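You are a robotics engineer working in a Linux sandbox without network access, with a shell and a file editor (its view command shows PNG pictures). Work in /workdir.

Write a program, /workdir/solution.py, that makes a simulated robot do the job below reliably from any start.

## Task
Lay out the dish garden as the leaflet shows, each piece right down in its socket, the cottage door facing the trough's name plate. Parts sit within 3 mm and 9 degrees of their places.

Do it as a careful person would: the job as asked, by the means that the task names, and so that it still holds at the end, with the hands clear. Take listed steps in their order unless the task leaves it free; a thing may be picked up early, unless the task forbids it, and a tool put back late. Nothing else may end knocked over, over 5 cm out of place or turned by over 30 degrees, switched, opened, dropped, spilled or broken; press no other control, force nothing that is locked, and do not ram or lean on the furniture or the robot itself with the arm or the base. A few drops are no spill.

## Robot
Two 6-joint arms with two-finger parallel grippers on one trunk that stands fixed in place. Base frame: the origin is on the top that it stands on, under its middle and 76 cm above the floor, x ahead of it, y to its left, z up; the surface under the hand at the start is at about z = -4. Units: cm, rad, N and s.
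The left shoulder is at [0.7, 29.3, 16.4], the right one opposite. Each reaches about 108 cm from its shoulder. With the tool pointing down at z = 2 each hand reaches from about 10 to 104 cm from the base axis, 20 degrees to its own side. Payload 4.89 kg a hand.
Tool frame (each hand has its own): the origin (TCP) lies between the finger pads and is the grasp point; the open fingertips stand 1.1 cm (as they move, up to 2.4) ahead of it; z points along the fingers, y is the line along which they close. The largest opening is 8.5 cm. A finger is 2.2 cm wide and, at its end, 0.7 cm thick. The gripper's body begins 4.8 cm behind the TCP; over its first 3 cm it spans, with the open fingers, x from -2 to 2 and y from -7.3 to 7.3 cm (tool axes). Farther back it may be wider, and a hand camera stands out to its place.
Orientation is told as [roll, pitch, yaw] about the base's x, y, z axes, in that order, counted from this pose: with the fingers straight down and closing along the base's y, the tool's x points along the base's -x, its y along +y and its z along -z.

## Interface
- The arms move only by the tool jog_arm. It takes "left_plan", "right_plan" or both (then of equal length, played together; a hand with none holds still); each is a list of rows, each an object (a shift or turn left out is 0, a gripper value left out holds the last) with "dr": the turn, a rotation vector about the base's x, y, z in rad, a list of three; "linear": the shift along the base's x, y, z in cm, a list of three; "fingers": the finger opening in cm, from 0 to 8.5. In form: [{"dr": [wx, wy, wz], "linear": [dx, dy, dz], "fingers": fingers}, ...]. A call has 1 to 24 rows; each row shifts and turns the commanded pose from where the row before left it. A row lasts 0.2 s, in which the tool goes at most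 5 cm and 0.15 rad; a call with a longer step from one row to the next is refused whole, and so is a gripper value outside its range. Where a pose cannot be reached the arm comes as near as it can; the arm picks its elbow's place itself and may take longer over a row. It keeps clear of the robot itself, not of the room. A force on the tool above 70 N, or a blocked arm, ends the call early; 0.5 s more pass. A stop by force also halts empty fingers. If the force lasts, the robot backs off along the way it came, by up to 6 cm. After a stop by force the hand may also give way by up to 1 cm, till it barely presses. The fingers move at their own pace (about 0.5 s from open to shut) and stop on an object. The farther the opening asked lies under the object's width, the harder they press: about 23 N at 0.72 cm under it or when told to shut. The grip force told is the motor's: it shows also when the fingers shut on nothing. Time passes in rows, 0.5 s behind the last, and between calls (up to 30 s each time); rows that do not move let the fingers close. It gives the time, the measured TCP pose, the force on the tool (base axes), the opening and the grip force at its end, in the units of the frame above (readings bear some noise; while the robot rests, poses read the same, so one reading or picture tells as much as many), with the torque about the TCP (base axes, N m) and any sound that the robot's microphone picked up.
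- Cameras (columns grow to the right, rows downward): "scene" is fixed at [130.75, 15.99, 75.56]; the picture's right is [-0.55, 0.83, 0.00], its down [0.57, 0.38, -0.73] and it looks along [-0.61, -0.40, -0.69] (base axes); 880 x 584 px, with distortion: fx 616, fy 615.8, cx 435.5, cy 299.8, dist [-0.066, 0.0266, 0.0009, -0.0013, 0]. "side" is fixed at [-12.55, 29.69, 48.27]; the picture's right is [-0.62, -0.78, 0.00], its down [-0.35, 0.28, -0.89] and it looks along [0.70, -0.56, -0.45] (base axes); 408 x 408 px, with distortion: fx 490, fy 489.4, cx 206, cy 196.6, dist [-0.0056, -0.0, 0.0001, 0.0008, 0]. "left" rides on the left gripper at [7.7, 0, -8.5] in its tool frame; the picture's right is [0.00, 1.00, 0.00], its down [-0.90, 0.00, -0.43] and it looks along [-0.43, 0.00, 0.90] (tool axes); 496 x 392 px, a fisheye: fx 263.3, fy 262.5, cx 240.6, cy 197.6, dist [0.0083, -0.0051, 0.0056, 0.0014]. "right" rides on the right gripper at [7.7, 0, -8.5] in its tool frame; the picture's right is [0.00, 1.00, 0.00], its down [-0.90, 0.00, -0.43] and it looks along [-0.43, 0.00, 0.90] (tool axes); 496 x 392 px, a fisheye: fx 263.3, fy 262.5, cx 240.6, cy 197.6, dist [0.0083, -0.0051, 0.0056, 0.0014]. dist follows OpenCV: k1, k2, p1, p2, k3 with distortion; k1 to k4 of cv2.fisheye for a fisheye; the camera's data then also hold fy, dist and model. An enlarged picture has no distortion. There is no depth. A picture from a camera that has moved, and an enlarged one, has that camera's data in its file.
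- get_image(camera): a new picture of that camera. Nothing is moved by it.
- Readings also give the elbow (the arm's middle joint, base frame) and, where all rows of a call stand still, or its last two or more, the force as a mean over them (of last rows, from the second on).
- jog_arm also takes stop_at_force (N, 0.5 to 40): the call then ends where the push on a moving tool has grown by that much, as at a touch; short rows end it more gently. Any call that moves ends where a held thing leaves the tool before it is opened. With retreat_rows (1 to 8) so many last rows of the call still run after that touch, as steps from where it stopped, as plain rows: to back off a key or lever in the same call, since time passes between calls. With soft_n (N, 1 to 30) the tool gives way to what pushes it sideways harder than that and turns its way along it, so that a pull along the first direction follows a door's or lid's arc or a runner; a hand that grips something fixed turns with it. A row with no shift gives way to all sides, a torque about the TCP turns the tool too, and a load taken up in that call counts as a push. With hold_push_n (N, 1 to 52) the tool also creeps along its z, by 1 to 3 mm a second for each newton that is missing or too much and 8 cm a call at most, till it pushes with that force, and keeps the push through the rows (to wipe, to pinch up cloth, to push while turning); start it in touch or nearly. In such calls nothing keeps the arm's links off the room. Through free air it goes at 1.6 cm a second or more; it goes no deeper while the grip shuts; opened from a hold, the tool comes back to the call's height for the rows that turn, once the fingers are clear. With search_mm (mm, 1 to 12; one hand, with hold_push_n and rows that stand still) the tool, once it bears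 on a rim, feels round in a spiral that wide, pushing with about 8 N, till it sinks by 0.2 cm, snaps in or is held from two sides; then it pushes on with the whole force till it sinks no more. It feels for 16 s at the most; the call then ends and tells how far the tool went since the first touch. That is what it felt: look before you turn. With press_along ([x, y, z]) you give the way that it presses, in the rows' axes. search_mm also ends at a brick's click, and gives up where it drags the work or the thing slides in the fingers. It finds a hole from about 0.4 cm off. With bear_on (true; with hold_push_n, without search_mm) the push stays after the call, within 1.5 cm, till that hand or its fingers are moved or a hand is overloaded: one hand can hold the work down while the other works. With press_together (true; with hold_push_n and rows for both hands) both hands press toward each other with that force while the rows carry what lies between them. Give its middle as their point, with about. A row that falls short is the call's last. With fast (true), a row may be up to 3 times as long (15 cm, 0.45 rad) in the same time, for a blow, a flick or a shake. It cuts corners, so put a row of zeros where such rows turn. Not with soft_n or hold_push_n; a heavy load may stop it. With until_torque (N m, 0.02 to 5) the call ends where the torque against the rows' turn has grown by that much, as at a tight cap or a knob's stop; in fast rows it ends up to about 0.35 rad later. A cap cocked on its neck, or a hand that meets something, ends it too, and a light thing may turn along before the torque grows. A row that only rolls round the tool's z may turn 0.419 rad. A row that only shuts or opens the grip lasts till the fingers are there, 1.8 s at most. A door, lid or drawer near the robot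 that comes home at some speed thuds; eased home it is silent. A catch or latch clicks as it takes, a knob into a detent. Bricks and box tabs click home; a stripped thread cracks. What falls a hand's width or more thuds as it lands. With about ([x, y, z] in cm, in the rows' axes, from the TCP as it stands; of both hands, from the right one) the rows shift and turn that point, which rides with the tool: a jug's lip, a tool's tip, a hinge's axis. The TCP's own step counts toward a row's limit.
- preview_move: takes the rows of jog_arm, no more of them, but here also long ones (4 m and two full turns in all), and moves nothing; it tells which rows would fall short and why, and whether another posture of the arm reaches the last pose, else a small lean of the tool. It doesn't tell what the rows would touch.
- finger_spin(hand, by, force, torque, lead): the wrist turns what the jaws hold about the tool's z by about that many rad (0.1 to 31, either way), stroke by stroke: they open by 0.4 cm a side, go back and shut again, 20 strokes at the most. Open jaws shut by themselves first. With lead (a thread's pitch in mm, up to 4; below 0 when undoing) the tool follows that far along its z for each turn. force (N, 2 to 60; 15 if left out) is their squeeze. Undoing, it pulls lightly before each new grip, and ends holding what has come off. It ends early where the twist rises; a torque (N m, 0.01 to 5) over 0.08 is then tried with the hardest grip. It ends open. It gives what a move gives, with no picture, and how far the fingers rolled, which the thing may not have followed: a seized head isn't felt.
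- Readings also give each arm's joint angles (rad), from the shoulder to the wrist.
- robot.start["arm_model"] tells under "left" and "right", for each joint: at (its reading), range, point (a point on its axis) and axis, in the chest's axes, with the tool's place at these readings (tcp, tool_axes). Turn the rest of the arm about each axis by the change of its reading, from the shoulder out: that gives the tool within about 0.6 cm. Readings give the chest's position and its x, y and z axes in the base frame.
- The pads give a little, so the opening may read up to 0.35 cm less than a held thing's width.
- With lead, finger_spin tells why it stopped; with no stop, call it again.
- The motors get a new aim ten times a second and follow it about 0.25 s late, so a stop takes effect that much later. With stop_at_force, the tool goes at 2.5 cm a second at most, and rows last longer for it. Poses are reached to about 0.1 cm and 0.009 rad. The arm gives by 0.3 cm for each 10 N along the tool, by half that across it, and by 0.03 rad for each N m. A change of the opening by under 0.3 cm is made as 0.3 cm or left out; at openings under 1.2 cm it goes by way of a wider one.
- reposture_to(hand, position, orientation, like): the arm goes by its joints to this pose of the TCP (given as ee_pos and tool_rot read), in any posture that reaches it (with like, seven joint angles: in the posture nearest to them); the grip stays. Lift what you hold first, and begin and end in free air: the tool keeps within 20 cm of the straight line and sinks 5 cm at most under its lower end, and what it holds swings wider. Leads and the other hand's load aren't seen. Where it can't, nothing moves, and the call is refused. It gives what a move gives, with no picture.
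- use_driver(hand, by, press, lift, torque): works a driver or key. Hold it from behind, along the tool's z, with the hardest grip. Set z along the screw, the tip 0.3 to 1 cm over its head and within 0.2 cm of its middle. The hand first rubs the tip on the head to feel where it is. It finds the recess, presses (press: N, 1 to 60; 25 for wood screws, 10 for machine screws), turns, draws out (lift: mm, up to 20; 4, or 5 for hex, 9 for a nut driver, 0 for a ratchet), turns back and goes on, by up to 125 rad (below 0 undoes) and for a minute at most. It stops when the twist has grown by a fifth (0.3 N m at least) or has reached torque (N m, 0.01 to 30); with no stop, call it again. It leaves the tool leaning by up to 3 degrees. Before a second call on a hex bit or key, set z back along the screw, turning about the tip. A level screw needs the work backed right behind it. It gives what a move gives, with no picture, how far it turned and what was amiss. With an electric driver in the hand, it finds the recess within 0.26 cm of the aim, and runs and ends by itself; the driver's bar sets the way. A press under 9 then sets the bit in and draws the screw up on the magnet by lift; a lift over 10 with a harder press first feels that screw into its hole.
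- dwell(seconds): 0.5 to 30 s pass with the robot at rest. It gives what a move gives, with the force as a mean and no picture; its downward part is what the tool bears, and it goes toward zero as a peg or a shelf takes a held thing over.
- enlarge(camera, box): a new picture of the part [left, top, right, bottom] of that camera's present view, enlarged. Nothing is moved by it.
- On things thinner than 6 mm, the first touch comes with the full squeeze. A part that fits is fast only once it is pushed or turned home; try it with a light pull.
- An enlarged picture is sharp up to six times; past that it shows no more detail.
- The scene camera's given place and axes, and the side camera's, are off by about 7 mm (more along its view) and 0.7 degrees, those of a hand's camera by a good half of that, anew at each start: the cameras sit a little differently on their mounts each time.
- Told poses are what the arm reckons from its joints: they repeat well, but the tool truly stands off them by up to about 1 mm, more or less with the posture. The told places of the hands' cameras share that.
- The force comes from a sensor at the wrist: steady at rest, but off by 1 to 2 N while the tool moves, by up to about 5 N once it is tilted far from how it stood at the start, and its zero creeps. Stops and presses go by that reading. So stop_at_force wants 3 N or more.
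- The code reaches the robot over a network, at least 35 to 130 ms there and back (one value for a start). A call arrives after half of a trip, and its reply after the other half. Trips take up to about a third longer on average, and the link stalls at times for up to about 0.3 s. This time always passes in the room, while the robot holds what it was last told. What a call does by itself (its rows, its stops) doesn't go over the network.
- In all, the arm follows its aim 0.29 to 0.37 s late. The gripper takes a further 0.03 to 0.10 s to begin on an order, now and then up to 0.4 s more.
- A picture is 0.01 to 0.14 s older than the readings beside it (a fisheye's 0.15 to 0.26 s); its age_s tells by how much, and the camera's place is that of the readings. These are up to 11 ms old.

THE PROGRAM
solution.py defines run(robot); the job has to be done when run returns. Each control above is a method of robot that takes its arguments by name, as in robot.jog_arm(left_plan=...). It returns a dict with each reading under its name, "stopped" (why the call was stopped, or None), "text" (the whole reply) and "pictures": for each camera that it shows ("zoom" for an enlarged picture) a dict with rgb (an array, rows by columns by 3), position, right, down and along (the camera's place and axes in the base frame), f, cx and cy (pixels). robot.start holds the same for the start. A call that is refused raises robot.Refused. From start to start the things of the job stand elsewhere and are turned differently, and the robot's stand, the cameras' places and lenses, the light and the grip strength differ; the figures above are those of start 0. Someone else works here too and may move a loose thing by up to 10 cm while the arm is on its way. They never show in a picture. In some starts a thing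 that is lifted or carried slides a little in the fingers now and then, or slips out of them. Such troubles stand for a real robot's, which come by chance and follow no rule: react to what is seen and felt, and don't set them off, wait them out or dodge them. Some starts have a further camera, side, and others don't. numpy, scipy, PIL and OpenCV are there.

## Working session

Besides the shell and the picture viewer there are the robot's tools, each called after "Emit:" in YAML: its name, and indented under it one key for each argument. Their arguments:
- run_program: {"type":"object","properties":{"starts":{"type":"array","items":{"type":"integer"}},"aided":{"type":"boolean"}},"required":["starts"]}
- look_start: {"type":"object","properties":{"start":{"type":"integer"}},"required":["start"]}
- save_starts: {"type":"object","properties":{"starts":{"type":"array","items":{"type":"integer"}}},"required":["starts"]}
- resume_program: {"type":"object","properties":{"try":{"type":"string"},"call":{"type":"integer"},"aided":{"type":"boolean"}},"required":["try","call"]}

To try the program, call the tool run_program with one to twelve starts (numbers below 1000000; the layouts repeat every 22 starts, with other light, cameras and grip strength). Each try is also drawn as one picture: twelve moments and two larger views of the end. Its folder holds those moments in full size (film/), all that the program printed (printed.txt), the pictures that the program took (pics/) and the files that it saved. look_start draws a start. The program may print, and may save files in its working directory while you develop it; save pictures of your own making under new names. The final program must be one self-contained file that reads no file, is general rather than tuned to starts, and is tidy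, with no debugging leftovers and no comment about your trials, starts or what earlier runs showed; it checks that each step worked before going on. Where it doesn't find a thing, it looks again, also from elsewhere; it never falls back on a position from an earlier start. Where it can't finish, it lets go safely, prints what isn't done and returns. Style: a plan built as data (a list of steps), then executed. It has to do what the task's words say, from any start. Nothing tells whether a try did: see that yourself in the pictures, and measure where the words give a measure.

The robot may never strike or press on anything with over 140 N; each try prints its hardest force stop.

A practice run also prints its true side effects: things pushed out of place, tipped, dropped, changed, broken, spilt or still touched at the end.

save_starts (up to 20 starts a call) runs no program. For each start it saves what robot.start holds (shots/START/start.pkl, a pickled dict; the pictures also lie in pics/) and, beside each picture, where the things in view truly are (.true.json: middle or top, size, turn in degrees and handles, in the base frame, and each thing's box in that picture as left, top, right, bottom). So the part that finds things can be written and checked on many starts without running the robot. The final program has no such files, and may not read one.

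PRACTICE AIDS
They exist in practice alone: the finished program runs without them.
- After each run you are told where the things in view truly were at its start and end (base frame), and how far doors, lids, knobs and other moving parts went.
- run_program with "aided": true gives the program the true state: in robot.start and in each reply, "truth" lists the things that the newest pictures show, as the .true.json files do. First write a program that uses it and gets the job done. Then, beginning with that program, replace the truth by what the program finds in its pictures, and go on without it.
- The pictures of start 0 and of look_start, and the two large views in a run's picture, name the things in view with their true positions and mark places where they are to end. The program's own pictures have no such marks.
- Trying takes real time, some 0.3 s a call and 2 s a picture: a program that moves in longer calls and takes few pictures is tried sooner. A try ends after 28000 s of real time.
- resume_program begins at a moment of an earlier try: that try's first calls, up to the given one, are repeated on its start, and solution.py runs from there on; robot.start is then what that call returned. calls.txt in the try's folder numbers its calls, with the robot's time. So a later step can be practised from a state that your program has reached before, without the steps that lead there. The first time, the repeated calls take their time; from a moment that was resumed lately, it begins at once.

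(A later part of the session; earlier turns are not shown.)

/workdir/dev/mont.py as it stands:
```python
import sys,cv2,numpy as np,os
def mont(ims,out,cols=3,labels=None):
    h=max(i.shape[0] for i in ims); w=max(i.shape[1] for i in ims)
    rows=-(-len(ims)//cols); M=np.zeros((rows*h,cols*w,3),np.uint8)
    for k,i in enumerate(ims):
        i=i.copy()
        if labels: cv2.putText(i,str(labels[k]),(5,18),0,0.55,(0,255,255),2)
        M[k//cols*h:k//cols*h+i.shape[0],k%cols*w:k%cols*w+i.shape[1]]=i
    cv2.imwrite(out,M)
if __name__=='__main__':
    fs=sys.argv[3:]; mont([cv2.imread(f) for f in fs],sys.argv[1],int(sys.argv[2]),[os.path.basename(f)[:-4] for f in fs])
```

```bash
cd /workdir && cat src/n_job.py; cat dev/tail.py
```

```text
# ---------------------------------------------------------------- taking and seating pieces

ATTEMPTS, DESCENTS = 10, 3
HOVER, FAR = 0.9, 90.0
# How far a pose usually strays, and how far it may: along and then round the axes of the tool, or of the base.
IN_HAND = (0.15, 0.05, 0.15, 0.015, 0.06, 0.03), (0.35, 0.08, 0.35, 0.04, 0.2, 0.05)
BY_LEAVES = (0.15, 0.08, 0.15, 0.04, 0.06, 0.04), (0.35, 0.15, 0.35, 0.13, 0.2, 0.13)
IN_SOCKET = (0.08, 0.08, 0.08, 0.02, 0.02, 0.04), (0.4, 0.4, 0.5, 0.15, 0.15, 0.1)
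SEATED_SHIFT, SEATED_TURN = 0.25, 6.5 * DEG


class Gardener(Scout):
    """Takes the pieces and seats them. While a piece is held, `grip` is its pose in the tool's frame."""

    def __init__(self, robot):
        super().__init__(robot)
        self.grip, self.squeeze, self.inspected = None, 0.0, False

    @property
    def tool(self):
        return self.rig.tool(self.side)

    def support_of(self, piece):
        return next((other for other in self.pieces if other.kind.name == piece.step.on), None)

    def place_of(self, piece):
        support = self.support_of(piece)
        return (self.place_of(support) if support else self.space.trough) @ pose(piece.step.foot)

    def base_of(self, piece):
        """The shape and pose of what a piece goes on."""
        support = self.support_of(piece)
        return (support.kind.shape, support.frame) if support else (RINGS, self.space.trough)

    def planner(self, piece):
        self.mind_pieces()
        return Planner(self.space, piece.kind, self.others(piece), piece.shunned)

    def approach(self, piece, goal):
        """Chooses a move and brings the hand over the piece; gives None if the piece isn't as it seemed."""
        planner, seen = self.planner(piece), NO_MOVE
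        for looks_left in (2, 1, 0):
            move = planner.best(piece.frame, goal)
            if not move.side:
                if piece.studied and goal is not None:
                    self.make_room(piece)
                raise Setback("no hand can take it where it lies")
            note("move", piece, move)  #DBG
            self.use(move.side)
            self.space.riding[move.side] = coarse_hand_balls(move.pinch.span)
            self.go(move.postures[0], move.pinch.span)
            if not looks_left or seen.side == move.side and joint_distance(seen.postures[0], move.postures[0]) < 20:
                return move
            if not self.confirm(piece):
                return None
            seen = move

    def make_room(self, piece):
        """Moves the loose piece aside that lies nearest to this one or to its place."""
        spots = np.array([piece.middle, self.place_of(piece)[:3, 3]])
        gaps = {other: np.linalg.norm(spots - other.middle, axis=1).min() for other in self.others(piece) if not other.seated}
        if gaps and gaps[nearest := min(gaps, key=gaps.get)] < 14 and self.locate(nearest):
            self.handle(nearest, None)

    def is_holding(self):
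        return self.held is not None and self.rig.opening(self.side) > self.squeeze + 0.2

    def pick(self, piece, move):
        """Takes the piece and lifts it."""
        rig, side = self.rig, self.side
        if rig.feel(side, move.take, 0.5, 8):
            rig.glide(side, move.take, 0.3)
        elif apart(self.tool, move.take)[0] < 0.4:
            rig.glide(side, shifted(self.tool, 0.15 * Z), 0.3)
        else:
            raise Setback("the hand met something on its way down")
        self.squeeze = 0.0 if move.purpose == "fetch" else max(move.pinch.width - 1.0, 0.0)
        rig.grip(side, self.squeeze)
        note("gripped", rig.opening(side), move.pinch.width, rig.reading[side + "_force"])  #DBG
        self.held, self.grip = piece, inv(self.tool) @ piece.frame
        if not self.is_holding():
            piece.rejected.append((piece.middle, UNSEEN))
            raise Setback("the fingers closed on nothing")
        piece.rejected.clear()
        self.space.loaded, self.space.riding[side] = side, loaded_hand_balls(piece.kind, move.pinch, self.grip)
        rig.glide(side, shifted(self.tool, 1.8 * Z), 0.5)
        rig.glide(side, tool_at(side, move.postures[0])[0])

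    def sight(self, piece, goal, base):
        """Measures how the piece sits in the hand; gives the goal as the hand's camera sees it, by its base."""
        shape = piece.kind.shape
        piece.frame = self.tool @ self.grip
        spot = carry(piece.frame, Z)
        own, scene = (self.unhidden(self.look(name, spot, shape.radius + 3.0), piece) for name in (self.side, "scene"))
        if base and own:
            offset = displacement(own[0], *base, [(shape, piece.frame)])
            goal = shifted(goal, offset)
            scene = [registered(view, base[0], shifted(base[1], offset), [(shape, piece.frame)]) for view in scene]
        views = [replace(view, slack=0.02) for view in own] + scene
        frame, agreed = fit_about(shape, piece.frame, views, self.tool[:3, :3], *(BY_LEAVES if piece.kind.leafy else IN_HAND))
        note("sight", piece, Finding(agreed, frame, False), "moved", frame[:3, 3] - piece.frame[:3, 3], apart(frame, piece.frame)[1] / DEG, views=views, extra=base and own and (base[0], shifted(base[1], offset), replace(own[0], blockers=[b for b in own[0].blockers if b[0] is not base[0]] + [(shape, frame)])))  #DBG
        if agreed < (0.5 if piece.kind.leafy else FAINT):
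            raise Setback("it doesn't sit in the hand as it should")
        piece.frame, self.grip = frame, inv(self.tool) @ frame
        return goal if piece.kind.repeats else pose(goal[:3, 3], swing(frame[:3, 2], Z) @ frame[:3, :3])

    def bring_over(self, piece, goal, height, base=None):
        """Holds the piece at a height over a goal, by sight; gives the tool's pose that would put it there."""
        rig, side, aim = self.rig, self.side, goal @ inv(self.grip)
        for _ in range(3):
            if not rig.feel(side, shifted(aim, height * Z), 0.5, 6):
                rig.glide(side, shifted(self.tool, HOVER * Z), 0.5)
            before, seen = aim, self.sight(piece, goal, base)
            aim = seen @ inv(self.grip)
            if not self.planner(piece).has_room(side, aim, rig.opening(side)):
                raise Setback("the hand has no room to set it down")
            if np.all(np.less(apart(before, aim), (0.6, 7 * DEG))):
                break
        return aim

    def insert(self, piece, goal):
        """Lowers the piece into its socket, and feels for the socket where it meets the rim."""
        rig, side, depth = self.rig, self.side, piece.step.depth

        def press(force):
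            rig.feel(side, shifted(aim, -0.6 * Z), 0.12, force)
            note("touch", (self.tool - aim)[:3, 3], rig.reading[side + "_force"], bool(rig.reading["stopped"]))  #DBG
            return self.tool[2, 3] - aim[2, 3]

        for _ in range(DESCENTS):
            aim = self.bring_over(piece, goal, depth + HOVER, self.base_of(piece))
            if rig.feel(side, shifted(aim, (depth + 0.4) * Z), 0.3, 6):
                rig.glide(side, shifted(aim, (depth + 0.3) * Z), 0.3)
            short = press(4)
            if short > max(0.3, depth - 0.6):
                rig.jog(side, [STILL] * 3, hold_push_n=10, search_mm=3.5, press_along=[0, 0, -1])
                note("search", (self.tool - aim)[:3, 3], rig.reading[side + "_force"], rig.reading["text"].split("search")[-1][:90].replace("\n", " "))  #DBG
                short = self.tool[2, 3] - aim[2, 3]
            if short > 0.15:
                short = press(8)
            if short < 0.3:
                return
            rig.glide(side, shifted(self.tool, (depth + HOVER - short) * Z), 0.4)
        raise Setback("it doesn't go into its socket")

    def set_down(self, aim):
        """Lowers the tool toward a pose, and on till what it holds bears on the table."""
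        if self.rig.feel(self.side, shifted(aim, 0.7 * Z), 0.5, 5):
            self.rig.feel(self.side, shifted(aim, -2.0 * Z), 0.12, 4)

    def rise(self):
        self.mind_pieces()
        self.rig.glide(self.side, raised(self.space, self.tool, self.space.riding[self.side]), 1.5)

    def let_go(self, opening):
        if self.held:
            self.held.frame = self.tool @ self.grip
        self.held = self.space.loaded = None
        self.rig.grip(self.side, opening)
        self.space.riding[self.side] = coarse_hand_balls(self.rig.opening(self.side))
        self.rise()

    def sits_right(self, piece, frame):
        place, middle = self.place_of(piece), piece.kind.shape.middle
        turn = min(apart(frame, like)[1] for like in place @ piece.kind.same) if piece.kind.repeats else tilt_of(frame)
        return np.linalg.norm(carry(frame, middle) - carry(place, middle)) < SEATED_SHIFT and turn < SEATED_TURN

    def check(self, piece, from_above=True):
        """Looks whether a piece sits right down in its place; where that is in doubt, from further sides too."""
        shape, views = piece.kind.shape, self.watch_trough()
        place = self.place_of(piece)
        spot, radius = carry(place, shape.middle), 8.0
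        for skip in (0, 1)[1 - from_above:]:
            views += self.look_round(spot, radius, 2, skip) if skip else self.look(self.side, spot, radius)
            shown = [registered(view, RINGS, self.space.trough, [(shape, place)]) for view in self.unhidden(views, piece)]
            frame, agreed = fit_about(shape, place, shown, np.eye(3), *IN_SOCKET)
            if piece.kind.repeats == 1 and facing(shape, frame, shown) < 0:
                frame = frame @ HALF_TURN
            note("check", piece, Finding(agreed, frame, False), "off", carry(frame, shape.middle) - spot, views=shown)  #DBG
            if agreed > CLEAR and self.sits_right(piece, frame):
                break
        if agreed < CLEAR and (rival := Search(piece.kind, shown, spot, 1.6, self.space).tumbled()).quality > agreed + 0.03:
            agreed, frame, _ = rival
            note("rival", piece, rival)  #DBG
        if agreed < POSSIBLE or not self.sits_right(piece, frame):
            piece.found(Finding(SURE, frame, False), studied=agreed > LIKELY)
        else:
            piece.frame, piece.studied, piece.seated = place, True, True

    def recover(self, piece):
        """Frees the hand after a setback; what it still holds is set down on the open table."""
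        rig, side = self.rig, self.side
        with suppress(Setback):
            if self.is_holding():
                self.rise()
                self.go(self.planner(piece).parking(side, self.tool))
        with suppress(Setback):
            if self.is_holding():
                corners = carry(self.tool @ self.grip, piece.kind.body.corners)
                self.set_down(shifted(self.tool, (ground_under(self.space.trough, corners) - corners[:, 2]).max() * Z))
        slipped = self.held and not self.is_holding()
        with suppress(Setback):
            self.let_go(max(rig.opening(side), self.squeeze + 1.0) + 1.0)
        piece.standing = piece.studied = False
        if slipped and np.linalg.norm((piece.frame - self.place_of(piece))[:2, 3]) < 1.0:
            self.check(piece)
        elif slipped:
            piece.lost(np.r_[piece.middle[:2], ground_under(self.space.trough, piece.middle) + 1.5])

    def handle(self, piece, goal):
        """Takes a piece to a goal or a step nearer to it; with no goal, to the open table."""
        move, self.inspected = None, False
        try:
            move = self.approach(piece, goal)
            if move:
                self.carry_out(piece, move)
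        except Setback as setback:
            note("SETBACK", piece, setback)  #DBG
            print(f"{piece.kind.name}: {setback}")
            piece.shunned += [move] if move else []
            self.recover(piece)

    def carry_out(self, piece, move):
        goal = move.put @ inv(move.take) @ piece.frame
        self.pick(piece, move)
        self.go(move.postures[2])
        if move.purpose == "seat":
            piece.frame, trough = self.tool @ self.grip, self.space.trough.copy()
            self.watch_trough()
            if apart(trough, self.space.trough)[0] > 2.0:
                raise Setback("the trough has been moved")
            self.insert(piece, self.space.trough @ inv(trough) @ goal)
            self.let_go(max(move.pinch.span, self.rig.opening(self.side) + 0.8))
            self.check(piece)
        else:
            upright = move.purpose == "stage" and tilt_of(goal) < 0.1
            self.set_down(self.bring_over(piece, goal, HOVER + 0.3) if upright else goal @ inv(self.grip))
            self.let_go(max(move.pinch.span, self.rig.opening(self.side) + 0.8))
            piece.found(Finding(SURE, piece.frame, upright or piece.standing))

    def bring_near(self, piece):
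        """Fetches a far piece early, if the arm would have no room for it once the pieces before it stand."""
        if piece.frame is None or min(np.linalg.norm(piece.middle - carry(MIRROR[side], SHOULDER)) for side in SIDES) < FAR:
            return
        built = [replace(other, frame=self.place_of(other)) for other in self.pieces[:self.pieces.index(piece)]]
        later = copy(self.space)
        later.tall = tall_solids(built)
        move = Planner(later, piece.kind, built, []).toward(piece.frame, self.place_of(piece))
        if later.tall and (move.purpose in (None, "fetch") or later.link_room(move.side, move.postures[:2]).min() < 0):
            spot = piece.middle
            for _ in range(3):
                if self.locate(piece) and np.linalg.norm(piece.middle - spot) < 10:
                    self.handle(piece, None)

    def seat(self, piece):
        """Works on a piece till it is seen to sit in its place."""
        support = self.support_of(piece)
        for _ in range(ATTEMPTS):
            if piece.seated or support and not support.seated or not self.locate(piece):
                return
            self.handle(piece, self.place_of(piece))

    def inspect(self):
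        """Looks the whole garden over, and checks closely each piece that doesn't seem to sit as it was left."""
        if self.inspected:
            return
        self.rest()
        views = self.watch_trough()
        for sight in ((100, 50), (180, 55)):
            views += self.look_from(self.space.trough[:3, 3] + 2 * Z, 16, sight, 32)
        views = [registered(view, RINGS, self.space.trough, in_the_way(self.pieces)) for view in views]
        for piece in [piece for piece in self.pieces if piece.seated]:
            shape, shown = piece.kind.shape, self.unhidden(views, piece)
            fit = refine(shape, piece.frame, shown, near(piece.frame, 0.15, 0.05, about=shape.middle), (0.3, 0.15))
            note("inspect", piece, Finding(quality(shape, fit, shown), fit.frame, False), "off", carry(fit.frame, shape.middle) - piece.middle)  #DBG
            covered = any(other.seated and self.support_of(other) is piece for other in self.pieces)
            if not covered and (quality(shape, fit, shown) < 0.6 or not self.sits_right(piece, fit.frame)):
                self.check(piece, from_above=False)
        self.inspected = True


# ---------------------------------------------------------------- the job

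def make_plan(pieces):
    """The steps of the job, each a method of the gardener with its arguments."""
    seating = [(Gardener.seat, piece) for piece in pieces]
    return [(Gardener.find_the_pieces,), *[(Gardener.bring_near, piece) for piece in pieces], *seating,
            *[(Gardener.inspect,), *seating] * 2, (Gardener.rest,)]


def run(robot):
    gardener = Gardener(robot)
    try:
        gardener.find_the_trough()
    except Setback as setback:
        print(f"Not done: nothing is laid out, because {setback}")
        return
    for action, *arguments in make_plan(gardener.pieces):
        try:
            action(gardener, *arguments)
        except Setback as setback:
            note("STEP SETBACK", action.__name__, setback)  #DBG
            print(f"{action.__name__.replace('_', ' ')}: {setback}")
    left = [piece.kind.name for piece in gardener.pieces if not piece.seated]
    print("Not done: " + ", ".join(left) if left else "Every piece was seen to sit in its place.")


# ---- development logging
import time as _time, pickle as _pickle, traceback as _tb, os as _os
np.set_printoptions(precision=2, suppress=True, linewidth=200)
_S = dict(out=None, rig=None, truth={}, n=0, t0=_time.time())
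_LIMIT = 7000
_TN = {'plug echeveria': 'echeveria', 'plug nerve plant': 'nerve plant', 'plug fern': 'fern', 'cottage chimney': 'chimney', 'straw beehive': 'beehive', 'garden bridge': 'bridge', 'wishing well': 'well', 'picket fence': 'fence', 'lantern firebox': 'firebox', 'garden toadstool': 'toadstool'}


def _truth_of(piece, frame):
    c = [t for t in _S['truth'].get('things', []) if _TN.get(t['name'], t['name']) == piece.kind.name or t['name'] == 'garden toadstool' and 'toad' in piece.kind.name]
    if not c or frame is None:
        return ''
    t = min(c, key=lambda t: np.linalg.norm(t['centre'] - carry(frame, piece.kind.shape.middle)))
    return f"| TRUE err {carry(frame, [0, 0, t['size'][2] / 2]) - t['centre']} tilt {t['tilt']} yaw {t['yaw']} foot {t['foot_top_z'][0]}"


def _save(tag, views, shape, frame, extra):
    name = f"n{_S['n']:03d}_{tag}"
    ims = []
    for k, v in enumerate(views):
        im = v.rgb[..., ::-1].copy()
        for sh, fr, vv, col in [(shape, frame, v, (0, 255, 0))] + ([(*extra, (255, 0, 255))] if extra and k == 0 else []):
            if fr is not None:
                for p in visible_edges(sh, fr, vv, 0.15).pixels:
                    cv2.circle(im, tuple(np.round(p * 8).astype(int)), 7, col, -1, cv2.LINE_AA, 3)
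        ims.append(cv2.resize(im, (int(im.shape[1] * 440 / im.shape[0]), 440), interpolation=cv2.INTER_AREA))
    if ims:
        cv2.imwrite(name + '.jpg', np.hstack(ims))
    _pickle.dump(dict(frame=frame, trough=_S['rig'].space.trough, room=_S['rig'].space.room, state={k: v for k, v in _S['rig'].reading.items() if k not in ('pictures', 'text', 'truth')},
                      pieces=[(p.kind.name, p.frame, p.seated) for p in _S['g'].pieces], truth=_S['truth'],
                      views=[dict(cam=v.camera.name, mount=v.camera.mount, cast=v.camera.cast, told=v.told, slack=v.slack, focal=v.focal, centre=v.centre,
                                  png=cv2.imencode('.jpg', v.rgb, [1, 95])[1], state=_S.get(id(v.rgb))) for v in views]), open(name + '.pkl', 'wb'))


def note(*args, views=None, extra=None):
    out, piece, frame = [], None, None
    o = _S['rig'].space.trough[:3, 3]
    for a in args:
        if isinstance(a, Piece):
            piece = a
            out.append(a.kind.name)
        elif isinstance(a, Finding):
            frame = a.frame
            out.append(f"q {a.quality:.2f}" + (f" foot {frame[:3, 3] - o} tilt {tilt_of(frame) / DEG:.1f} yaw {yaw_of(frame) / DEG:.0f} {'S' if a.standing else ''}" if frame is not None else ''))
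        elif isinstance(a, Move):
            out.append(f"{a.side} {a.purpose} w{a.pinch.width:.2f} cost {a.cost:.1f} tilts {angle_between(a.take[:3, 2], -Z) / DEG:.0f}/{angle_between(a.put[:3, 2], -Z) / DEG:.0f} cam {'up' if a.put[2, 0] > 0 else 'low'} tip-foot {carry(inv(piece.frame) @ a.take, [0, 0, fingertip(a.pinch.width)])}")
        else:
            out.append(f"{a:.2f}" if isinstance(a, float) else str(a))
    _S['n'] += 1
    print(f"{_S['n']:3d} t{_S['rig'].reading['clock']:.0f} c{_S['calls']}", *out, _truth_of(piece, frame) if piece else '', *(['REG', REG] if REG else []), file=_S['out'], flush=True)
    REG.clear()
    if views:
        _save(args[0], views, piece.kind.shape, frame, extra)


class _Spy:
    def __init__(self, robot):
        self._robot = robot

    def __getattr__(self, name):
        thing = getattr(self._robot, name)
        if name in ('start', 'Refused'):
            return thing

        def call(**k):
            _S['calls'] += 1
            if _time.time() - _S['t0'] > _LIMIT:
                raise TimeoutError('dev limit')
            r = thing(**k)
            if r.get('truth') and name == 'enlarge':
                t = r['truth']
                _S['truth'] = t if isinstance(t, dict) else dict(things=t)
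            if name == 'enlarge':
                r['pictures']['zoom']['rgb'] = np.ascontiguousarray(r['pictures']['zoom']['rgb'])
                _S[id(r['pictures']['zoom']['rgb'])] = {k: v for k, v in _S['rig'].reading.items() if k.endswith(('pos', 'rot', 'opening', 'angles'))}
            odd = {k: v for k, v in r.items() if 'leant' in k or 'out of reach' in k or 'sound' in k}
            if name != 'enlarge' and (r.get('stopped') and 'stop_at_force' not in k or odd):
                print('   !', _S['calls'], r.get('stopped'), odd, file=_S['out'], flush=True)
            return r
        return call


_run, _init = run, Gardener.__init__


def _spy_init(self, robot):
    _init(self, robot)
    _S.update(rig=self.rig, g=self)


Gardener.__init__ = _spy_init


def run(robot):
    _S.update(out=open('out.txt', 'w'), calls=0)
    try:
        _run(_Spy(robot))
    except Exception:
        print(_tb.format_exc(), file=_S['out'], flush=True)
        print('CRASH', _tb.format_exc()[-300:])
    import json
    t = robot.get_image(camera='scene').get('truth')
    if t:
        json.dump(t if isinstance(t, dict) else dict(things=t), open('end.json', 'w'), default=lambda a: a.tolist())
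    note('end', 'cpu', _time.process_time(), 'real', _time.time() - _S['t0'], [p.kind.name for p in _S['g'].pieces if not p.seated])
```

```bash
cd /workdir && cat dev/t36.py dev/t58.py dev/t62.py dev/ev.py; cat dev/lib.py; ls runs | tail -30
```

```text
exec(open('/workdir/dev/lib.py').read())
def goals():
    G={}; out=[]
    for s in PLAN: g=np.array(s.foot)+G.get(s.on,0); G[s.piece]=g; out.append(g)
    return out
rng=np.random.default_rng(0)
def skin(k):
    E=k.body.corners[k.body.ends]; return (E[:,None,0]+np.linspace(0,1,9)[:,None]*(E[:,None,1]-E[:,None,0])).reshape(-1,3)
def true_pieces(i):
    T=truth(i); T=T if len([t for t in T if 'leaflet' not in t['name']])==16 else T+truth(i+22); T=[t for t in T if 'leaflet' not in t['name']]; out=[]; used=[]
    tr=pose(O+[*stand(i),0]); G=placed([TABLE]+TRAY,tr)
    for s in PLAN:
        name=s.piece
        t=next(t for t in T if (kname(t)==name or kname(t)=='toadstool' and 'toad' in name and 'toad' in t['name']) and not any(t is u for u in used)); used.append(t)
        k=KINDS[name]; R=spin((t['yaw']+180)*DEG*Z); f=pose(t['centre']-R@[0,0,t['size'][2]/2],R)
        if t['tilt']>3:
            c=[]
            for h in rng.permutation(np.arange(0,360,15))*DEG:
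                for s_ in ([0] if not k.repeats else np.arange(0,360,15)*DEG):
                    R=spin(h*Z)@spin(t['tilt']*DEG*Y)@spin(s_*Z)
                    if k.repeats and t['tilt']<60 and abs((yaw_of(pose(rotation=R))/DEG-t['yaw'])%180-90)<80: continue
                    f=pose(t['centre']-R@[0,0,t['size'][2]/2],R); d=distance_to(G,carry(f,skin(k))).min(); c.append((round(abs(d)/.15),len(c),f))
            f=min(c,key=lambda e:e[:2])[2]
        out.append(Piece(k,s,f,t['tilt']<=3))
    return out
def tall(sp,P,but=None): sp.tall=[s for o in P if o is not but for s in placed(o.kind.bulk,o.frame) if top_of(s)>CLUTTER_TOP]
def describe(sp,side,path):
    if not path: return 'NOROUTE'
    q=np.vstack([np.linspace(a,b,20) for a,b in zip(path,path[1:])]); p=tool_at(side,q)[:,:3,3]-sp.room[:3,3]
    return f"n{len(path)} len {np.linalg.norm(np.diff(p,axis=0),axis=1).sum():.0f}/{np.linalg.norm(p[0]-p[-1]):.0f} top {p[:,2].max():.0f}"
def run_layout(i,verbose=False):
    tr=pose(O+[*stand(i),0]); sp=space_at(tr); P=true_pieces(i); t00=time.time()
    sp.postures={k:v.copy() for k,v in RESTS.items()}; cur='right'; stats=[]
    for p,at in zip(P,goals()):
        for hop in range(4):
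            tall(sp,P); t0=time.time(); pl=Planner(sp,p.kind,[o for o in P if o is not p],[]); m=pl.best(p.frame,tr@pose(at)); tp=time.time()-t0
            if not m.side: print(i,'   NONE',p.kind.name,p.middle-tr[:3,3],round(tilt_of(p.frame)/DEG),f'{tp:.0f}s',flush=True); break
            goal=m.put@inv(m.take)@p.frame; staged=m.purpose!='seat'; side=m.side
            bad=''
            if side!=cur:
                if not sp.route(cur,RESTS[cur]): bad+=' NOREST'
                sp.postures[cur]=RESTS[cur].copy(); cur=side
            sp.riding[side]=coarse_hand_balls(m.pinch.span); a=describe(sp,side,sp.route(side,m.postures[0])); sp.postures[side]=m.postures[0]
            tall(sp,P,p); sp.loaded=side; sp.riding[side]=np.vstack([coarse_hand_balls(m.pinch.width),[*carry(inv(m.take),p.middle),p.kind.shape.radius-.6]])
            b=describe(sp,side,sp.route(side,m.postures[2])); sp.loaded=None; sp.riding[side]=coarse_hand_balls(m.pinch.span); sp.postures[side]=m.postures[2]
            room=sp.link_room(side,m.postures).min(); stats.append(b)
            if verbose or m.purpose=='fetch' or bad or 'NO' in a+b or room<0 or m.cost>5.5 or time.time()-t0>6 or int(b.split('len ')[1].split('/')[0])>75:
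                print(f"{i} {p.kind.name:13.13s} {(p.middle-tr[:3,3])[:2].round(0)} t{tilt_of(p.frame)/DEG:.0f} {side[0]} w{m.pinch.width:.1f} c{m.cost:.1f} {angle_between(m.take[:3,2],-Z)/DEG:.0f}/{angle_between(m.put[:3,2],-Z)/DEG:.0f} {'%s %.0f'%(m.purpose,tilt_of(goal)/DEG) if staged else ''} room {room:.1f} {'NOAPPROACH' if 'NO' in a else ''} carry {b}{bad} {tp:.0f}+{time.time()-t0-tp:.0f}s",flush=True)
            p.frame=goal
            if not staged: break
        p.frame=tr@pose(at)
    print(i,f'cpu {time.time()-t00:.0f} detours',sum(not s.startswith('n2') for s in stats),flush=True)
if __name__=='__main__':
    for i in map(int,sys.argv[1:]): run_layout(i)
exec(open('/workdir/dev/lib.py').read())
d=load_note('020_start50',int(sys.argv[1])); sp=d['space']; sp.postures={k:v.copy() for k,v in RESTS.items()}
P=[Piece(KINDS[k],None,f) for k,f,s in d['pieces'] if f is not None and k!='firebox']
sp.tall=tall_solids(P); fr=d['frame']; k=KINDS['firebox']
pl=Planner(sp,k,P,[]); t0=time.time()
_a=Planner._arm_costs
def spy(self,side,joints,wanted):
    live=np.flatnonzero(wanted&np.isfinite(joints[0,:,0]))
    if len(live) and side=='right' and tool_at(side,joints[0,live[0]])[0,0,3]>100:
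        q=joints[0,live]; c,r=arm_balls(side,q,sp.riding[side]); a,b=LINK_START[1],LINK_START[4]
        G={n:(distance_to(s,c[:,a:b],20)-r[a:b]).min(1) for n,s in dict(furn=sp.furniture(),clutter=placed([CLUTTER],sp.room),tall=sp.tall).items()}
        for j in np.argsort(-G['furn'])[:3]: print(len(live),q[j],{n:round(float(g[j]),2) for n,g in G.items()},(c[j,27]-sp.room[:3,3]))
    return _a(self,side,joints,wanted)
Planner._arm_costs=spy
m=pl.fetch(fr); print(m.side,m.cost,time.time()-t0)
if m.side: print(pl.is_passable(m,fr),m.postures)
exec(open('/workdir/dev/lib.py').read())
# true leaflet face
u=np.linspace(0,1,160); xs=np.linspace(-33.3,8.7,211)
face=np.array([[x,-15.97-14.98*t,-4+26.5*t] for x in xs for t in u])
D=[('A-',[-0.091,0.96,0.937],0),('A',[-0.089,0.97,0.923],0),('A2-',[-0.059,1.011,0.941],0),('B-',[-0.122,0.955,0.937],0),('B',[-0.119,0.962,0.93],0),('C-',[0.04,1.482,0.311],0),('C',[0.04,1.491,0.305],0),('D-',[-0.002,1.424,0.288],0),('D',[0.0,1.422,0.311],0),
   ('E',[0.007,1.41,0.288],0),('F',[-0.052,1.325,0.504],1)]
def boxd(p,lo,hi):
    d=np.maximum(np.array(lo)-p,p-np.array(hi)); return np.linalg.norm(np.maximum(d,0),axis=1)+np.minimum(d.max(1),0)
def cyl(p,r,y0):
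    d=np.c_[np.hypot(p[:,0],p[:,2]-39.2)-r,y0-p[:,1]]; return np.linalg.norm(np.maximum(d,0),axis=1)+np.minimum(d.max(1),0)
sets=[(n,carry(inv(link_frames(np.r_[q,0,0,0])[2][0]),face+O+np.array([-5,-5,0])*s)) for n,q,s in D]
sets.append(('G',carry(inv(link_frames(np.array([0.255,1.407,0.421,0,0,0]))[2][0]),np.array([[87.2+i*.7,-23.9+j*.7,8.35] for i in np.linspace(-1,1,9) for j in np.linspace(-1,1,9)]))))
for n,p in sets:
    r=np.linalg.norm(p-[0,0,39.2],axis=1); t=np.hypot(p[:,0],p[:,1]-.7)+100*((p[:,2]>39.2)|(p[:,2]<0))
    print(n,'nearest',p[r.argmin()],round(r.min(),2),'tube',p[t.argmin()],round(t.min(),2),'box',boxd(p,[-4,-4.4,35],[4,8,43.2]).min().round(2),'cyl',cyl(p,4,-5).min().round(2))
import sys,json,glob,re,numpy as np
NOM={'plug echeveria':[(-10.8,-5.6,2.0)],'plug nerve plant':[(-6,-5.5,1.9)],'plug fern':[(2,-5.5,2.3)],'cottage':[(8.7,-4.5,1.9)],'cottage roof':[(8.7,-4.5,5.0)],'cottage chimney':[(7.5,-4.5,6.7)],
'straw beehive':[(-10.6,0,1.5)],'garden bridge':[(-2.8,1.2,1.3)],'wishing well':[(4.7,1.7,2.5)],'garden toadstool':[(-5.6,6.2,1.5),(11,1.4,1.5)],'picket fence':[(3.8,6.6,1.4),(10,6.6,1.4)],
'lantern post':[(-10.1,5.8,1.6)],'lantern firebox':[(-10.1,5.8,4.2)],'lantern roof':[(-10.1,5.8,5.9)]}
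PER={'cottage':360,'cottage roof':360,'cottage chimney':90,'garden bridge':180,'wishing well':180,'picket fence':180}
def judge(things):
    """things: (name, centre, yaw, tilt)"""
    o=np.array(next(c for n,c,_,_ in things if n=='cottage'))[:2]-(8.7,-4.5)
    P=[(n,np.array(c),y,t,np.array(min(NOM[n],key=lambda p:np.linalg.norm(np.array(c)[:2]-o-p[:2])))) for n,c,y,t in things if n in NOM]
    G=[p for p in P if 'plug' not in p[0] and np.linalg.norm(p[1][:2]-o-p[4][:2])<1]
    A=np.array([p[4][:2] for p in G]); B=np.array([p[1][:2] for p in G]); a,b=A-A.mean(0),B-B.mean(0)
    th=np.arctan2((a[:,0]*b[:,1]-a[:,1]*b[:,0]).sum(),(a*b).sum()); R=np.array([[np.cos(th),-np.sin(th)],[np.sin(th),np.cos(th)]]); t=B.mean(0)-R@A.mean(0)
    bad=[]; worst=np.zeros(3)
    for n,c,y,tl,p in P:
        d=np.linalg.norm(c[:2]-R@p[:2]-t); dz=abs(c[2]-p[2]); per=PER.get(n); dy=abs((y-180-np.degrees(th)+per/2)%per-per/2) if per else 0
        if d>(.42 if 'plug' in n else .25) or dz>.15 or dy>7 or (tl or 0)>5: bad.append(f'{n} d{d:.2f} dz{dz:.1f} yaw{dy:.0f} tilt{tl}')
        elif 'plug' not in n: worst=np.maximum(worst,[d,dz,max(dy,tl or 0)])
    drift=t-[79.8,-19.275]; drift-=np.round(drift/5)*5
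    return f"n{len(P)} drift {drift.round(2)} {np.degrees(th):.1f}deg worst {worst.round(2)} "+('BAD '+'; '.join(bad) if bad else 'ok')
if __name__=='__main__':
    for run in sorted(glob.glob('/workdir/runs/'+sys.argv[1]+'_*')):
        T=json.load(open(run+'/end.json'))['things']; out=open(run+'/out.txt').read()
        print(run[14:],judge([(t['name'],t['centre'],t['yaw'],t['tilt']) for t in T]),'| lean',re.findall(r'(\w+ \w+) leant on something, up to (\d+)',out),'sound',len(re.findall('sound',out)),out.splitlines()[-1].split('end')[1][:30])
import glob,os,sys
os.environ.setdefault('OPENBLAS_NUM_THREADS','1')
for _f in sorted(glob.glob('/workdir/src/[a-z]_*.py')): exec(compile(open(_f).read(),_f,'exec'))
import pickle,json,time
sys.path.insert(0,'/workdir/dev')
from mont import mont
np.set_printoptions(precision=2,suppress=True,linewidth=160)
def start(i): return pickle.load(open(f'/workdir/shots/{i}/start.pkl','rb'))
def truth(i):
    T={}
    for f in glob.glob(f'/workdir/shots/{i}/pics/000_*.true.json'):
        for th in json.load(open(f))['things']: T[(th['name'],tuple(th['centre']))]=th
    return list(T.values())
def stand(i):
    f=[t['centre'] for t in truth(i) if t['name']=='picket fence']; f=np.mean(f,0); return np.round(f[:2]-[40.5,-20.95])
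def logs(runs=(0,17,3,21,14,5),tag='012'):
    out=[]
    for i in runs:
        for e in pickle.load(open(f'/workdir/runs/{tag}_start{i}/log.pkl','rb')): e['start']=i; out.append(e)
    return out
def draw(view,items,scale=1,reach=None):
    im=cv2.resize(view.rgb[...,::-1],None,fx=scale,fy=scale,interpolation=cv2.INTER_AREA if scale<1 else cv2.INTER_CUBIC).copy()
    for sh,fr in items:
        e=visible_edges(sh,fr,view,0.08)
        for p in e.pixels: cv2.circle(im,tuple(np.round(((p+.5)*scale-.5)*8).astype(int)),6,(0,255,0),-1,cv2.LINE_AA,3)
    return im
TNAME={'plug echeveria':'echeveria','plug nerve plant':'nerve plant','plug fern':'fern','cottage':'cottage','cottage roof':'cottage roof','cottage chimney':'chimney','straw beehive':'beehive','garden bridge':'bridge','wishing well':'well','red':'red toadstool','yellow':'yellow toadstool','picket fence':'fence','lantern post':'lantern post','lantern firebox':'firebox','lantern roof':'lantern roof'}

O=np.array([79.8,-19.275,0])
def undist(cam,p,zoom=1):
    K=np.array([[p['f'],0,p['cx']-.5],[0,p.get('fy',p['f']),p['cy']-.5],[0,0,1]]); K2=K.copy(); K2[1,1]=K[0,0]
    im=cv2.undistort(np.ascontiguousarray(p['rgb']),K,np.array(p['dist'],float),None,K2); q=dict(p); q['rgb']=im; return View.of(cam,q)
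def blockers_of(state,cam):
    out=[]
    for h in SIDES:
        T=pose(state[h+'_ee_pos'],Rotation.from_euler('xyz',state[h+'_tool_rot']).as_matrix()@TOOL_DOWN)
        out+=arm_blockers(h,np.delete(state[h+'_joint angles'],2),T,state[h+'_opening'],h==cam)
    return out
def kname(t): return TNAME.get(t['name'],'toadstool')
def new_pieces(): return [Piece(k) for k in KINDS.values()]+[Piece(KINDS['fence'])]
def compare(p,T):
    """error of piece against the truth list"""
    if p.frame is None: return None
    c=[t for t in T if kname(t)==p.kind.name or (kname(t)=='toadstool' and 'toadstool' in p.kind.name)]
    t=min(c,key=lambda t:np.linalg.norm(t['centre']-p.middle)); mid=carry(p.frame,[0,0,t['size'][2]/2])
    dy=(yaw_of(p.frame)/DEG-t['yaw']-180); per=360/max(p.kind.repeats,1); dy=(dy+per/2)%per-per/2 if p.kind.repeats and t['tilt']<30 else 0
    return mid-t['centre'],tilt_of(p.frame)/DEG,t['tilt'],dy
def logviews(i,cal):
    T,c=cal[i]; cams={n:Camera(n,*c[n]) for n in c}; L=logs([i])
    for e in L: e['view']=View.of(cams[e['cam']],e['pic'],blockers_of(e['state'],e['cam'])+fixed(T,T))
    return T,L
def note(*a,**k): pass
PLAN=LEAFLET
def fixed(T,room): return [(TRAY_SHAPE,T)]+[(s,room) for s in SCREENS]
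def space_at(T):
    sp=Space(); sp.room[:]=T; sp.trough[:]=T; return sp
def load_note(run,n):
    d=pickle.load(open(glob.glob(f'/workdir/runs/{run}/n{n:03d}_*.pkl')[0],'rb')); T=d['trough']; vs=[]
    for v in d['views']:
        cam=Camera(v['cam'],v['mount'],v['cast'])
        vs.append(View(cam,cv2.imdecode(v['png'],1),v['told'],v['focal'],v['centre'],blockers_of(v['state'],v['cam'])+fixed(T,d.get('room',T)),v.get('slack',.2 if v['cam']=='scene' else .06)))
    d['vs']=vs; d['space']=space_at(T); d['space'].room[:]=d.get('room',T); return d
def pic_view(run,n,cam,blockers):
    p=json.load(open(f'/workdir/runs/{run}/pics/{n:03d}_zoom.json')); p['rgb']=cv2.imread(f'/workdir/runs/{run}/pics/{n:03d}_zoom.png')[...,::-1]
    return View.of(cam,p,blockers)
def true_err(kind,frame,T):
    c=[t for t in T if kname(t)==kind.name or (kname(t)=='toadstool' and 'toadstool' in kind.name and 'toad' in t['name'])]
    if not c or frame is None: return None
    t=min(c,key=lambda t:np.linalg.norm(t['centre']-carry(frame,kind.shape.middle)))
    return carry(frame,[0,0,t['size'][2]/2])-t['centre'],round(tilt_of(frame)/DEG,1),t['tilt']
013_start1
013_start6
014_start6
015_start6
016_start6
017_start21
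017_start3
018_start0
018_start14
018_start17
018_start21
018_start5
018_start8
019_start0
019_start5
020_start46
020_start48
020_start50
020_start53
020_start54
020_start55
020_start57
020_start59
020_start60
020_start62
020_start63
020_start64
021_start53
022_start55
023_start62
```

```bash
cd /workdir && cat src/i_finding.py
```

```text
# ---------------------------------------------------------------- finding pieces

Finding = namedtuple("Finding", "quality frame standing")
UNSEEN = Finding(0.0, None, False)
SURE, CLEAR, LIKELY, POSSIBLE, FAINT = 0.75, 0.65, 0.55, 0.35, 0.25
HALF_TURN = pose(rotation=spin(np.pi * Z))


def tilt_of(frame):
    return angle_between(frame[..., :3, 2], Z)


def standing_on(level, frame):
    """A prior: the piece stands upright at this level, near this pose."""
    def prior(other):
        return np.r_[other[:2, 2] / 0.004, (other[2, 3] - level) / 0.04, other[:2, 3] - frame[:2, 3]]
    return prior


def best_of(findings):
    return max([UNSEEN, *findings], key=lambda finding: finding.quality)


def facing(shape, frame, views):
    """How much better the colours suit this pose than the one half a turn on, over the cm2 where they differ."""
    total = 0.0
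    for view in views:
        patch = Patch(view, carry(frame, shape.middle), shape.radius + 0.5, 0.1)
        (depths, ours), (_, theirs) = (patch.paints(shape, turned[:3, :3]) for turned in (frame, frame @ HALF_TURN))
        cells = (ours != theirs) & (np.minimum(ours, theirs) > LEAVES) & (patch.open_range > depths - 0.2)
        if cells.any():
            (a, peak_a), (b, peak_b) = (paint_density(patch.colours[cells], paints[cells]) for paints in (ours, theirs))
            total += np.log((a / peak_a + 0.01) / (b / peak_b + 0.01)).sum() * patch.cell ** 2
    return total


class Search:
    """Looks in some views for a piece of a kind whose middle is within `span` of a spot."""

    def __init__(self, kind, views, spot, span, space):
        self.kind, self.shape, self.space, self.solids = kind, kind.shape, space, impassable(space)
        self.views = views = [replace(view, wary=True) for view in views]
        steps = np.arange(-span, span + 1e-6, 0.2)
        places = spot + np.stack(np.meshgrid(steps, steps, np.arange(-2.1, 2.2, 0.3)), axis=-1).reshape(-1, 3)
        over_table = within(carry(inv(space.room), places), TABLE_X, TABLE_Y, -0.5)
        self.places = places[over_table & (distance_to(self.solids, places, 1.0) > 0.2)]
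        self.heights = self.places[:, 2] - ground_under(space.trough, self.places)
        self.patches = [Patch(view, spot, self.shape.radius + 2.0 + span, 0.2) for view in views]
        self.worths = [min(np.sqrt(view.sharpness(spot) / 40), 1) for view in views]
        size = len(self.patches[0].shown) - len(self.patches[0].grid(self.shape.radius + 0.5)) + 1
        self.lookups = [np.clip(np.round(patch.cells(self.places)).astype(int) + size // 2, 0, size - 1) @ [1, size]
                        for patch in self.patches]

    def placed(self, rotation, count=None):
        """The score and pose of the best place for this rotation, by the paints in the first `count` views."""
        if not len(self.places):
            return -1.0, None
        agreed = counted = 0.0
        for patch, worth, lookup in zip(self.patches[:count], self.worths, self.lookups):
            score, share = patch.scores(self.shape, rotation)
            agreed, counted = agreed + (worth * score * share).ravel()[lookup], counted + (worth * share).ravel()[lookup]
        gap = np.abs(self.heights + ((self.kind.body.corners - self.shape.middle) @ rotation[2]).min())
        scores = agreed / np.maximum(counted, 0.3) - 0.08 * np.minimum(gap, 1.5)
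        best = scores.argmax()
        return scores[best], pose(self.places[best] - rotation @ self.shape.middle, rotation)

    def rough(self, rotations, count):
        if len(rotations) > 100:
            rotations = sorted(rotations, key=lambda rotation: -self.placed(rotation, 1)[0])[:60]
        found = sorted((self.placed(rotation) for rotation in rotations), key=lambda entry: -entry[0])
        return [frame for score, frame in found[:count] if score > FAINT]

    def settle(self, frame, standing):
        """What comes of fitting the piece's edges, starting at this pose."""
        levels = ground_under(self.space.trough, frame[:3, 3] + 0.6 * np.array([X, Y, -X, -Y]))
        level = levels[np.abs(levels - frame[2, 3]).argmin()]
        prior = standing_on(level, frame) if standing else near(frame, 0.4, 0.3, about=self.shape.middle)
        fit = refine(self.shape, frame, self.views, prior, (0.5, 0.3, 0.15))
        if self.kind.repeats == 1 and facing(self.shape, fit.frame, self.views) < 0:
            fit = fit._replace(frame=fit.frame @ HALF_TURN)
        sunk = -distance_to(self.solids, carry(fit.frame, self.kind.body.corners), 1.0).min()
        doubt = 0.3 * max(sunk - 0.4, 0)
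        if not standing:
            by_a_step = np.ptp(ground_under(self.space.trough, around(carry(fit.frame, self.shape.middle), self.shape.radius))) > 0
            off_rest = 0 if by_a_step else angle_between(self.kind.rests, fit.frame[2, :3]).min()
            doubt += 0.04 + 0.015 * tilt_of(fit.frame) + np.interp(off_rest / DEG, (6, 14), (0, 0.07))
        return Finding(quality(self.shape, fit, self.views) - doubt, fit.frame, standing)

    def standing(self):
        return best_of(self.settle(frame, True) for frame in self.rough(self.kind.upright(), 2))

    def around(self, frame):
        """The best finding that starts from about this pose's rotation, or from one that looks alike."""
        turned = [self.placed((frame @ turn)[:3, :3])[1] for turn in [np.eye(4)] + self.kind.look_alikes()]
        return best_of(self.settle(start, False) for start in turned if start is not None)

    def upright_or_leaning(self):
        standing = self.standing()
        return best_of([standing, self.settle(standing.frame, False)]) if standing.quality > 0 else standing

    def tumbled(self, starts=18):
        frames = self.rough(np.concatenate([self.kind.upright(), self.kind.tumbled()]), starts)
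        best = best_of(self.settle(frame, False) for frame in frames)
        return best_of([best, self.around(best.frame)]) if best.quality > POSSIBLE else best


def marked_spots(view, marks, space):
    """For each of these paints, the places on the table where the view shows a patch of it, with its strength."""
    cell = 0.3
    points = carry(space.room, level_grid((TABLE_X[0] - 2, TABLE_X[1]), TABLE_Y, 0, cell))
    points[..., 2] = ground_under(space.trough, points) + 2.0
    shown = replace(view, wary=True).shows(points) & (distance_to(space.furniture(), points, 2.0) > 0.5)
    if not shown.any():
        return {}
    colours = view.colours(view.sample(view.project(points)[0], 0.2 * np.median(view.sharpness(points[shown]))))
    spots = {}
    for mark in marks:
        like = np.float32(likeness(colours, mark) * shown)
        blobs = cv2.GaussianBlur(like, (0, 0), 0.7 / cell) - cv2.GaussianBlur(like, (0, 0), 2.5 / cell)
        peaks = (blobs > 0.12) & (blobs >= cv2.dilate(blobs, np.ones((15, 15), np.uint8)))
        spots[mark] = list(zip(blobs[peaks], points[peaks] - 0.4 * Z))
    return spots


def views_of(views, spot, count=2):
    """The views that show a spot best, each from another place."""
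    probes = spot + 1.5 * np.vstack([np.eye(3), -np.eye(3)[:2], np.zeros(3)])
    ranked = sorted(((view.shows(probes).mean() ** 2 * np.sqrt(view.sharpness(spot)), index)
                     for index, view in enumerate(views)), reverse=True)
    chosen = []
    for worth, index in ranked:
        sight = views[index].eye[:3, 3] - spot
        if worth > 0.4 and all(angle_between(sight, other.eye[:3, 3] - spot) > 0.1 for other in chosen):
            chosen.append(views[index])
    return chosen[:count]


@dataclass(eq=False)
class Piece:
    """A piece of the kit: its step in the plan, its pose where that is known, and how well it is known."""
    kind: Kind
    step: tuple = None
    frame: np.ndarray = None
    standing: bool = False
    quality: float = 0.0
    studied: bool = False
    seated: bool = False
    last_seen: np.ndarray = None
    rejected: list = field(default_factory=list)
    shunned: list = field(default_factory=list)

    @property
    def middle(self):
        return carry(self.frame, self.kind.shape.middle)

    def found(self, finding, studied=False):
        (self.quality, self.frame, self.standing), self.studied, self.seated = finding, studied, False

    def lost(self, near_spot):
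        self.found(UNSEEN)
        self.last_seen = near_spot


def in_the_way(pieces, but=None):
    return [(piece.kind.shape, piece.frame) for piece in pieces if piece.frame is not None and piece is not but]


def is_taken(pieces, point):
    return any(shape.distance(carry(inv(frame), point)) < 0.5 for shape, frame in in_the_way(pieces))


def discover(pieces, new_views, other_views, space):
    """Looks through the new views for the pieces whose places aren't known, the surest first.

    A faint likeness is worth following up only for a piece that has not led astray more than once.
    """
    marks = {piece.kind.mark for piece in pieces if piece.frame is None}
    spots = {mark: [] for mark in marks}
    for view in new_views:
        for mark, found in marked_spots(view.behind(in_the_way(pieces)), marks, space).items():
            spots[mark] += found
    for thorough, enough in ((False, SURE), (True, LIKELY)):
        views = [view.behind(in_the_way(pieces)) for view in new_views + other_views]
        offers = []
        for kind in dict.fromkeys(piece.kind for piece in pieces if piece.frame is None):
            for spot in [spot for spot in distinct(spots[kind.mark]) if not is_taken(pieces, spot)][:8]:
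                if chosen := views_of(views, spot):
                    search = Search(kind, chosen, spot, 2.6, space)
                    offers.append((best_of([search.standing(), search.tumbled(6) if thorough else UNSEEN]), kind))
        for finding, kind in sorted(offers, key=lambda offer: -offer[0].quality):
            piece = next((piece for piece in pieces if piece.kind is kind and piece.frame is None), None)
            if piece and finding.quality > (FAINT if thorough and len(piece.rejected) < 2 else enough):
                middle = carry(finding.frame, kind.shape.middle)
                doubted = sum(np.linalg.norm(middle - spot) < 2 for spot, _ in piece.rejected)
                if doubted <= (finding.quality > SURE) and not is_taken(pieces, middle):
                    piece.found(finding)
                    note("found", piece, finding)  #DBG


def distinct(spots):
    """The spots by falling strength, without those that lie by a stronger one."""
    kept = []
    for _, spot in sorted(spots, key=lambda entry: -entry[0]):
        if all(np.linalg.norm(spot - other) > 2.2 for other in kept):
            kept.append(spot)
    return kept
```

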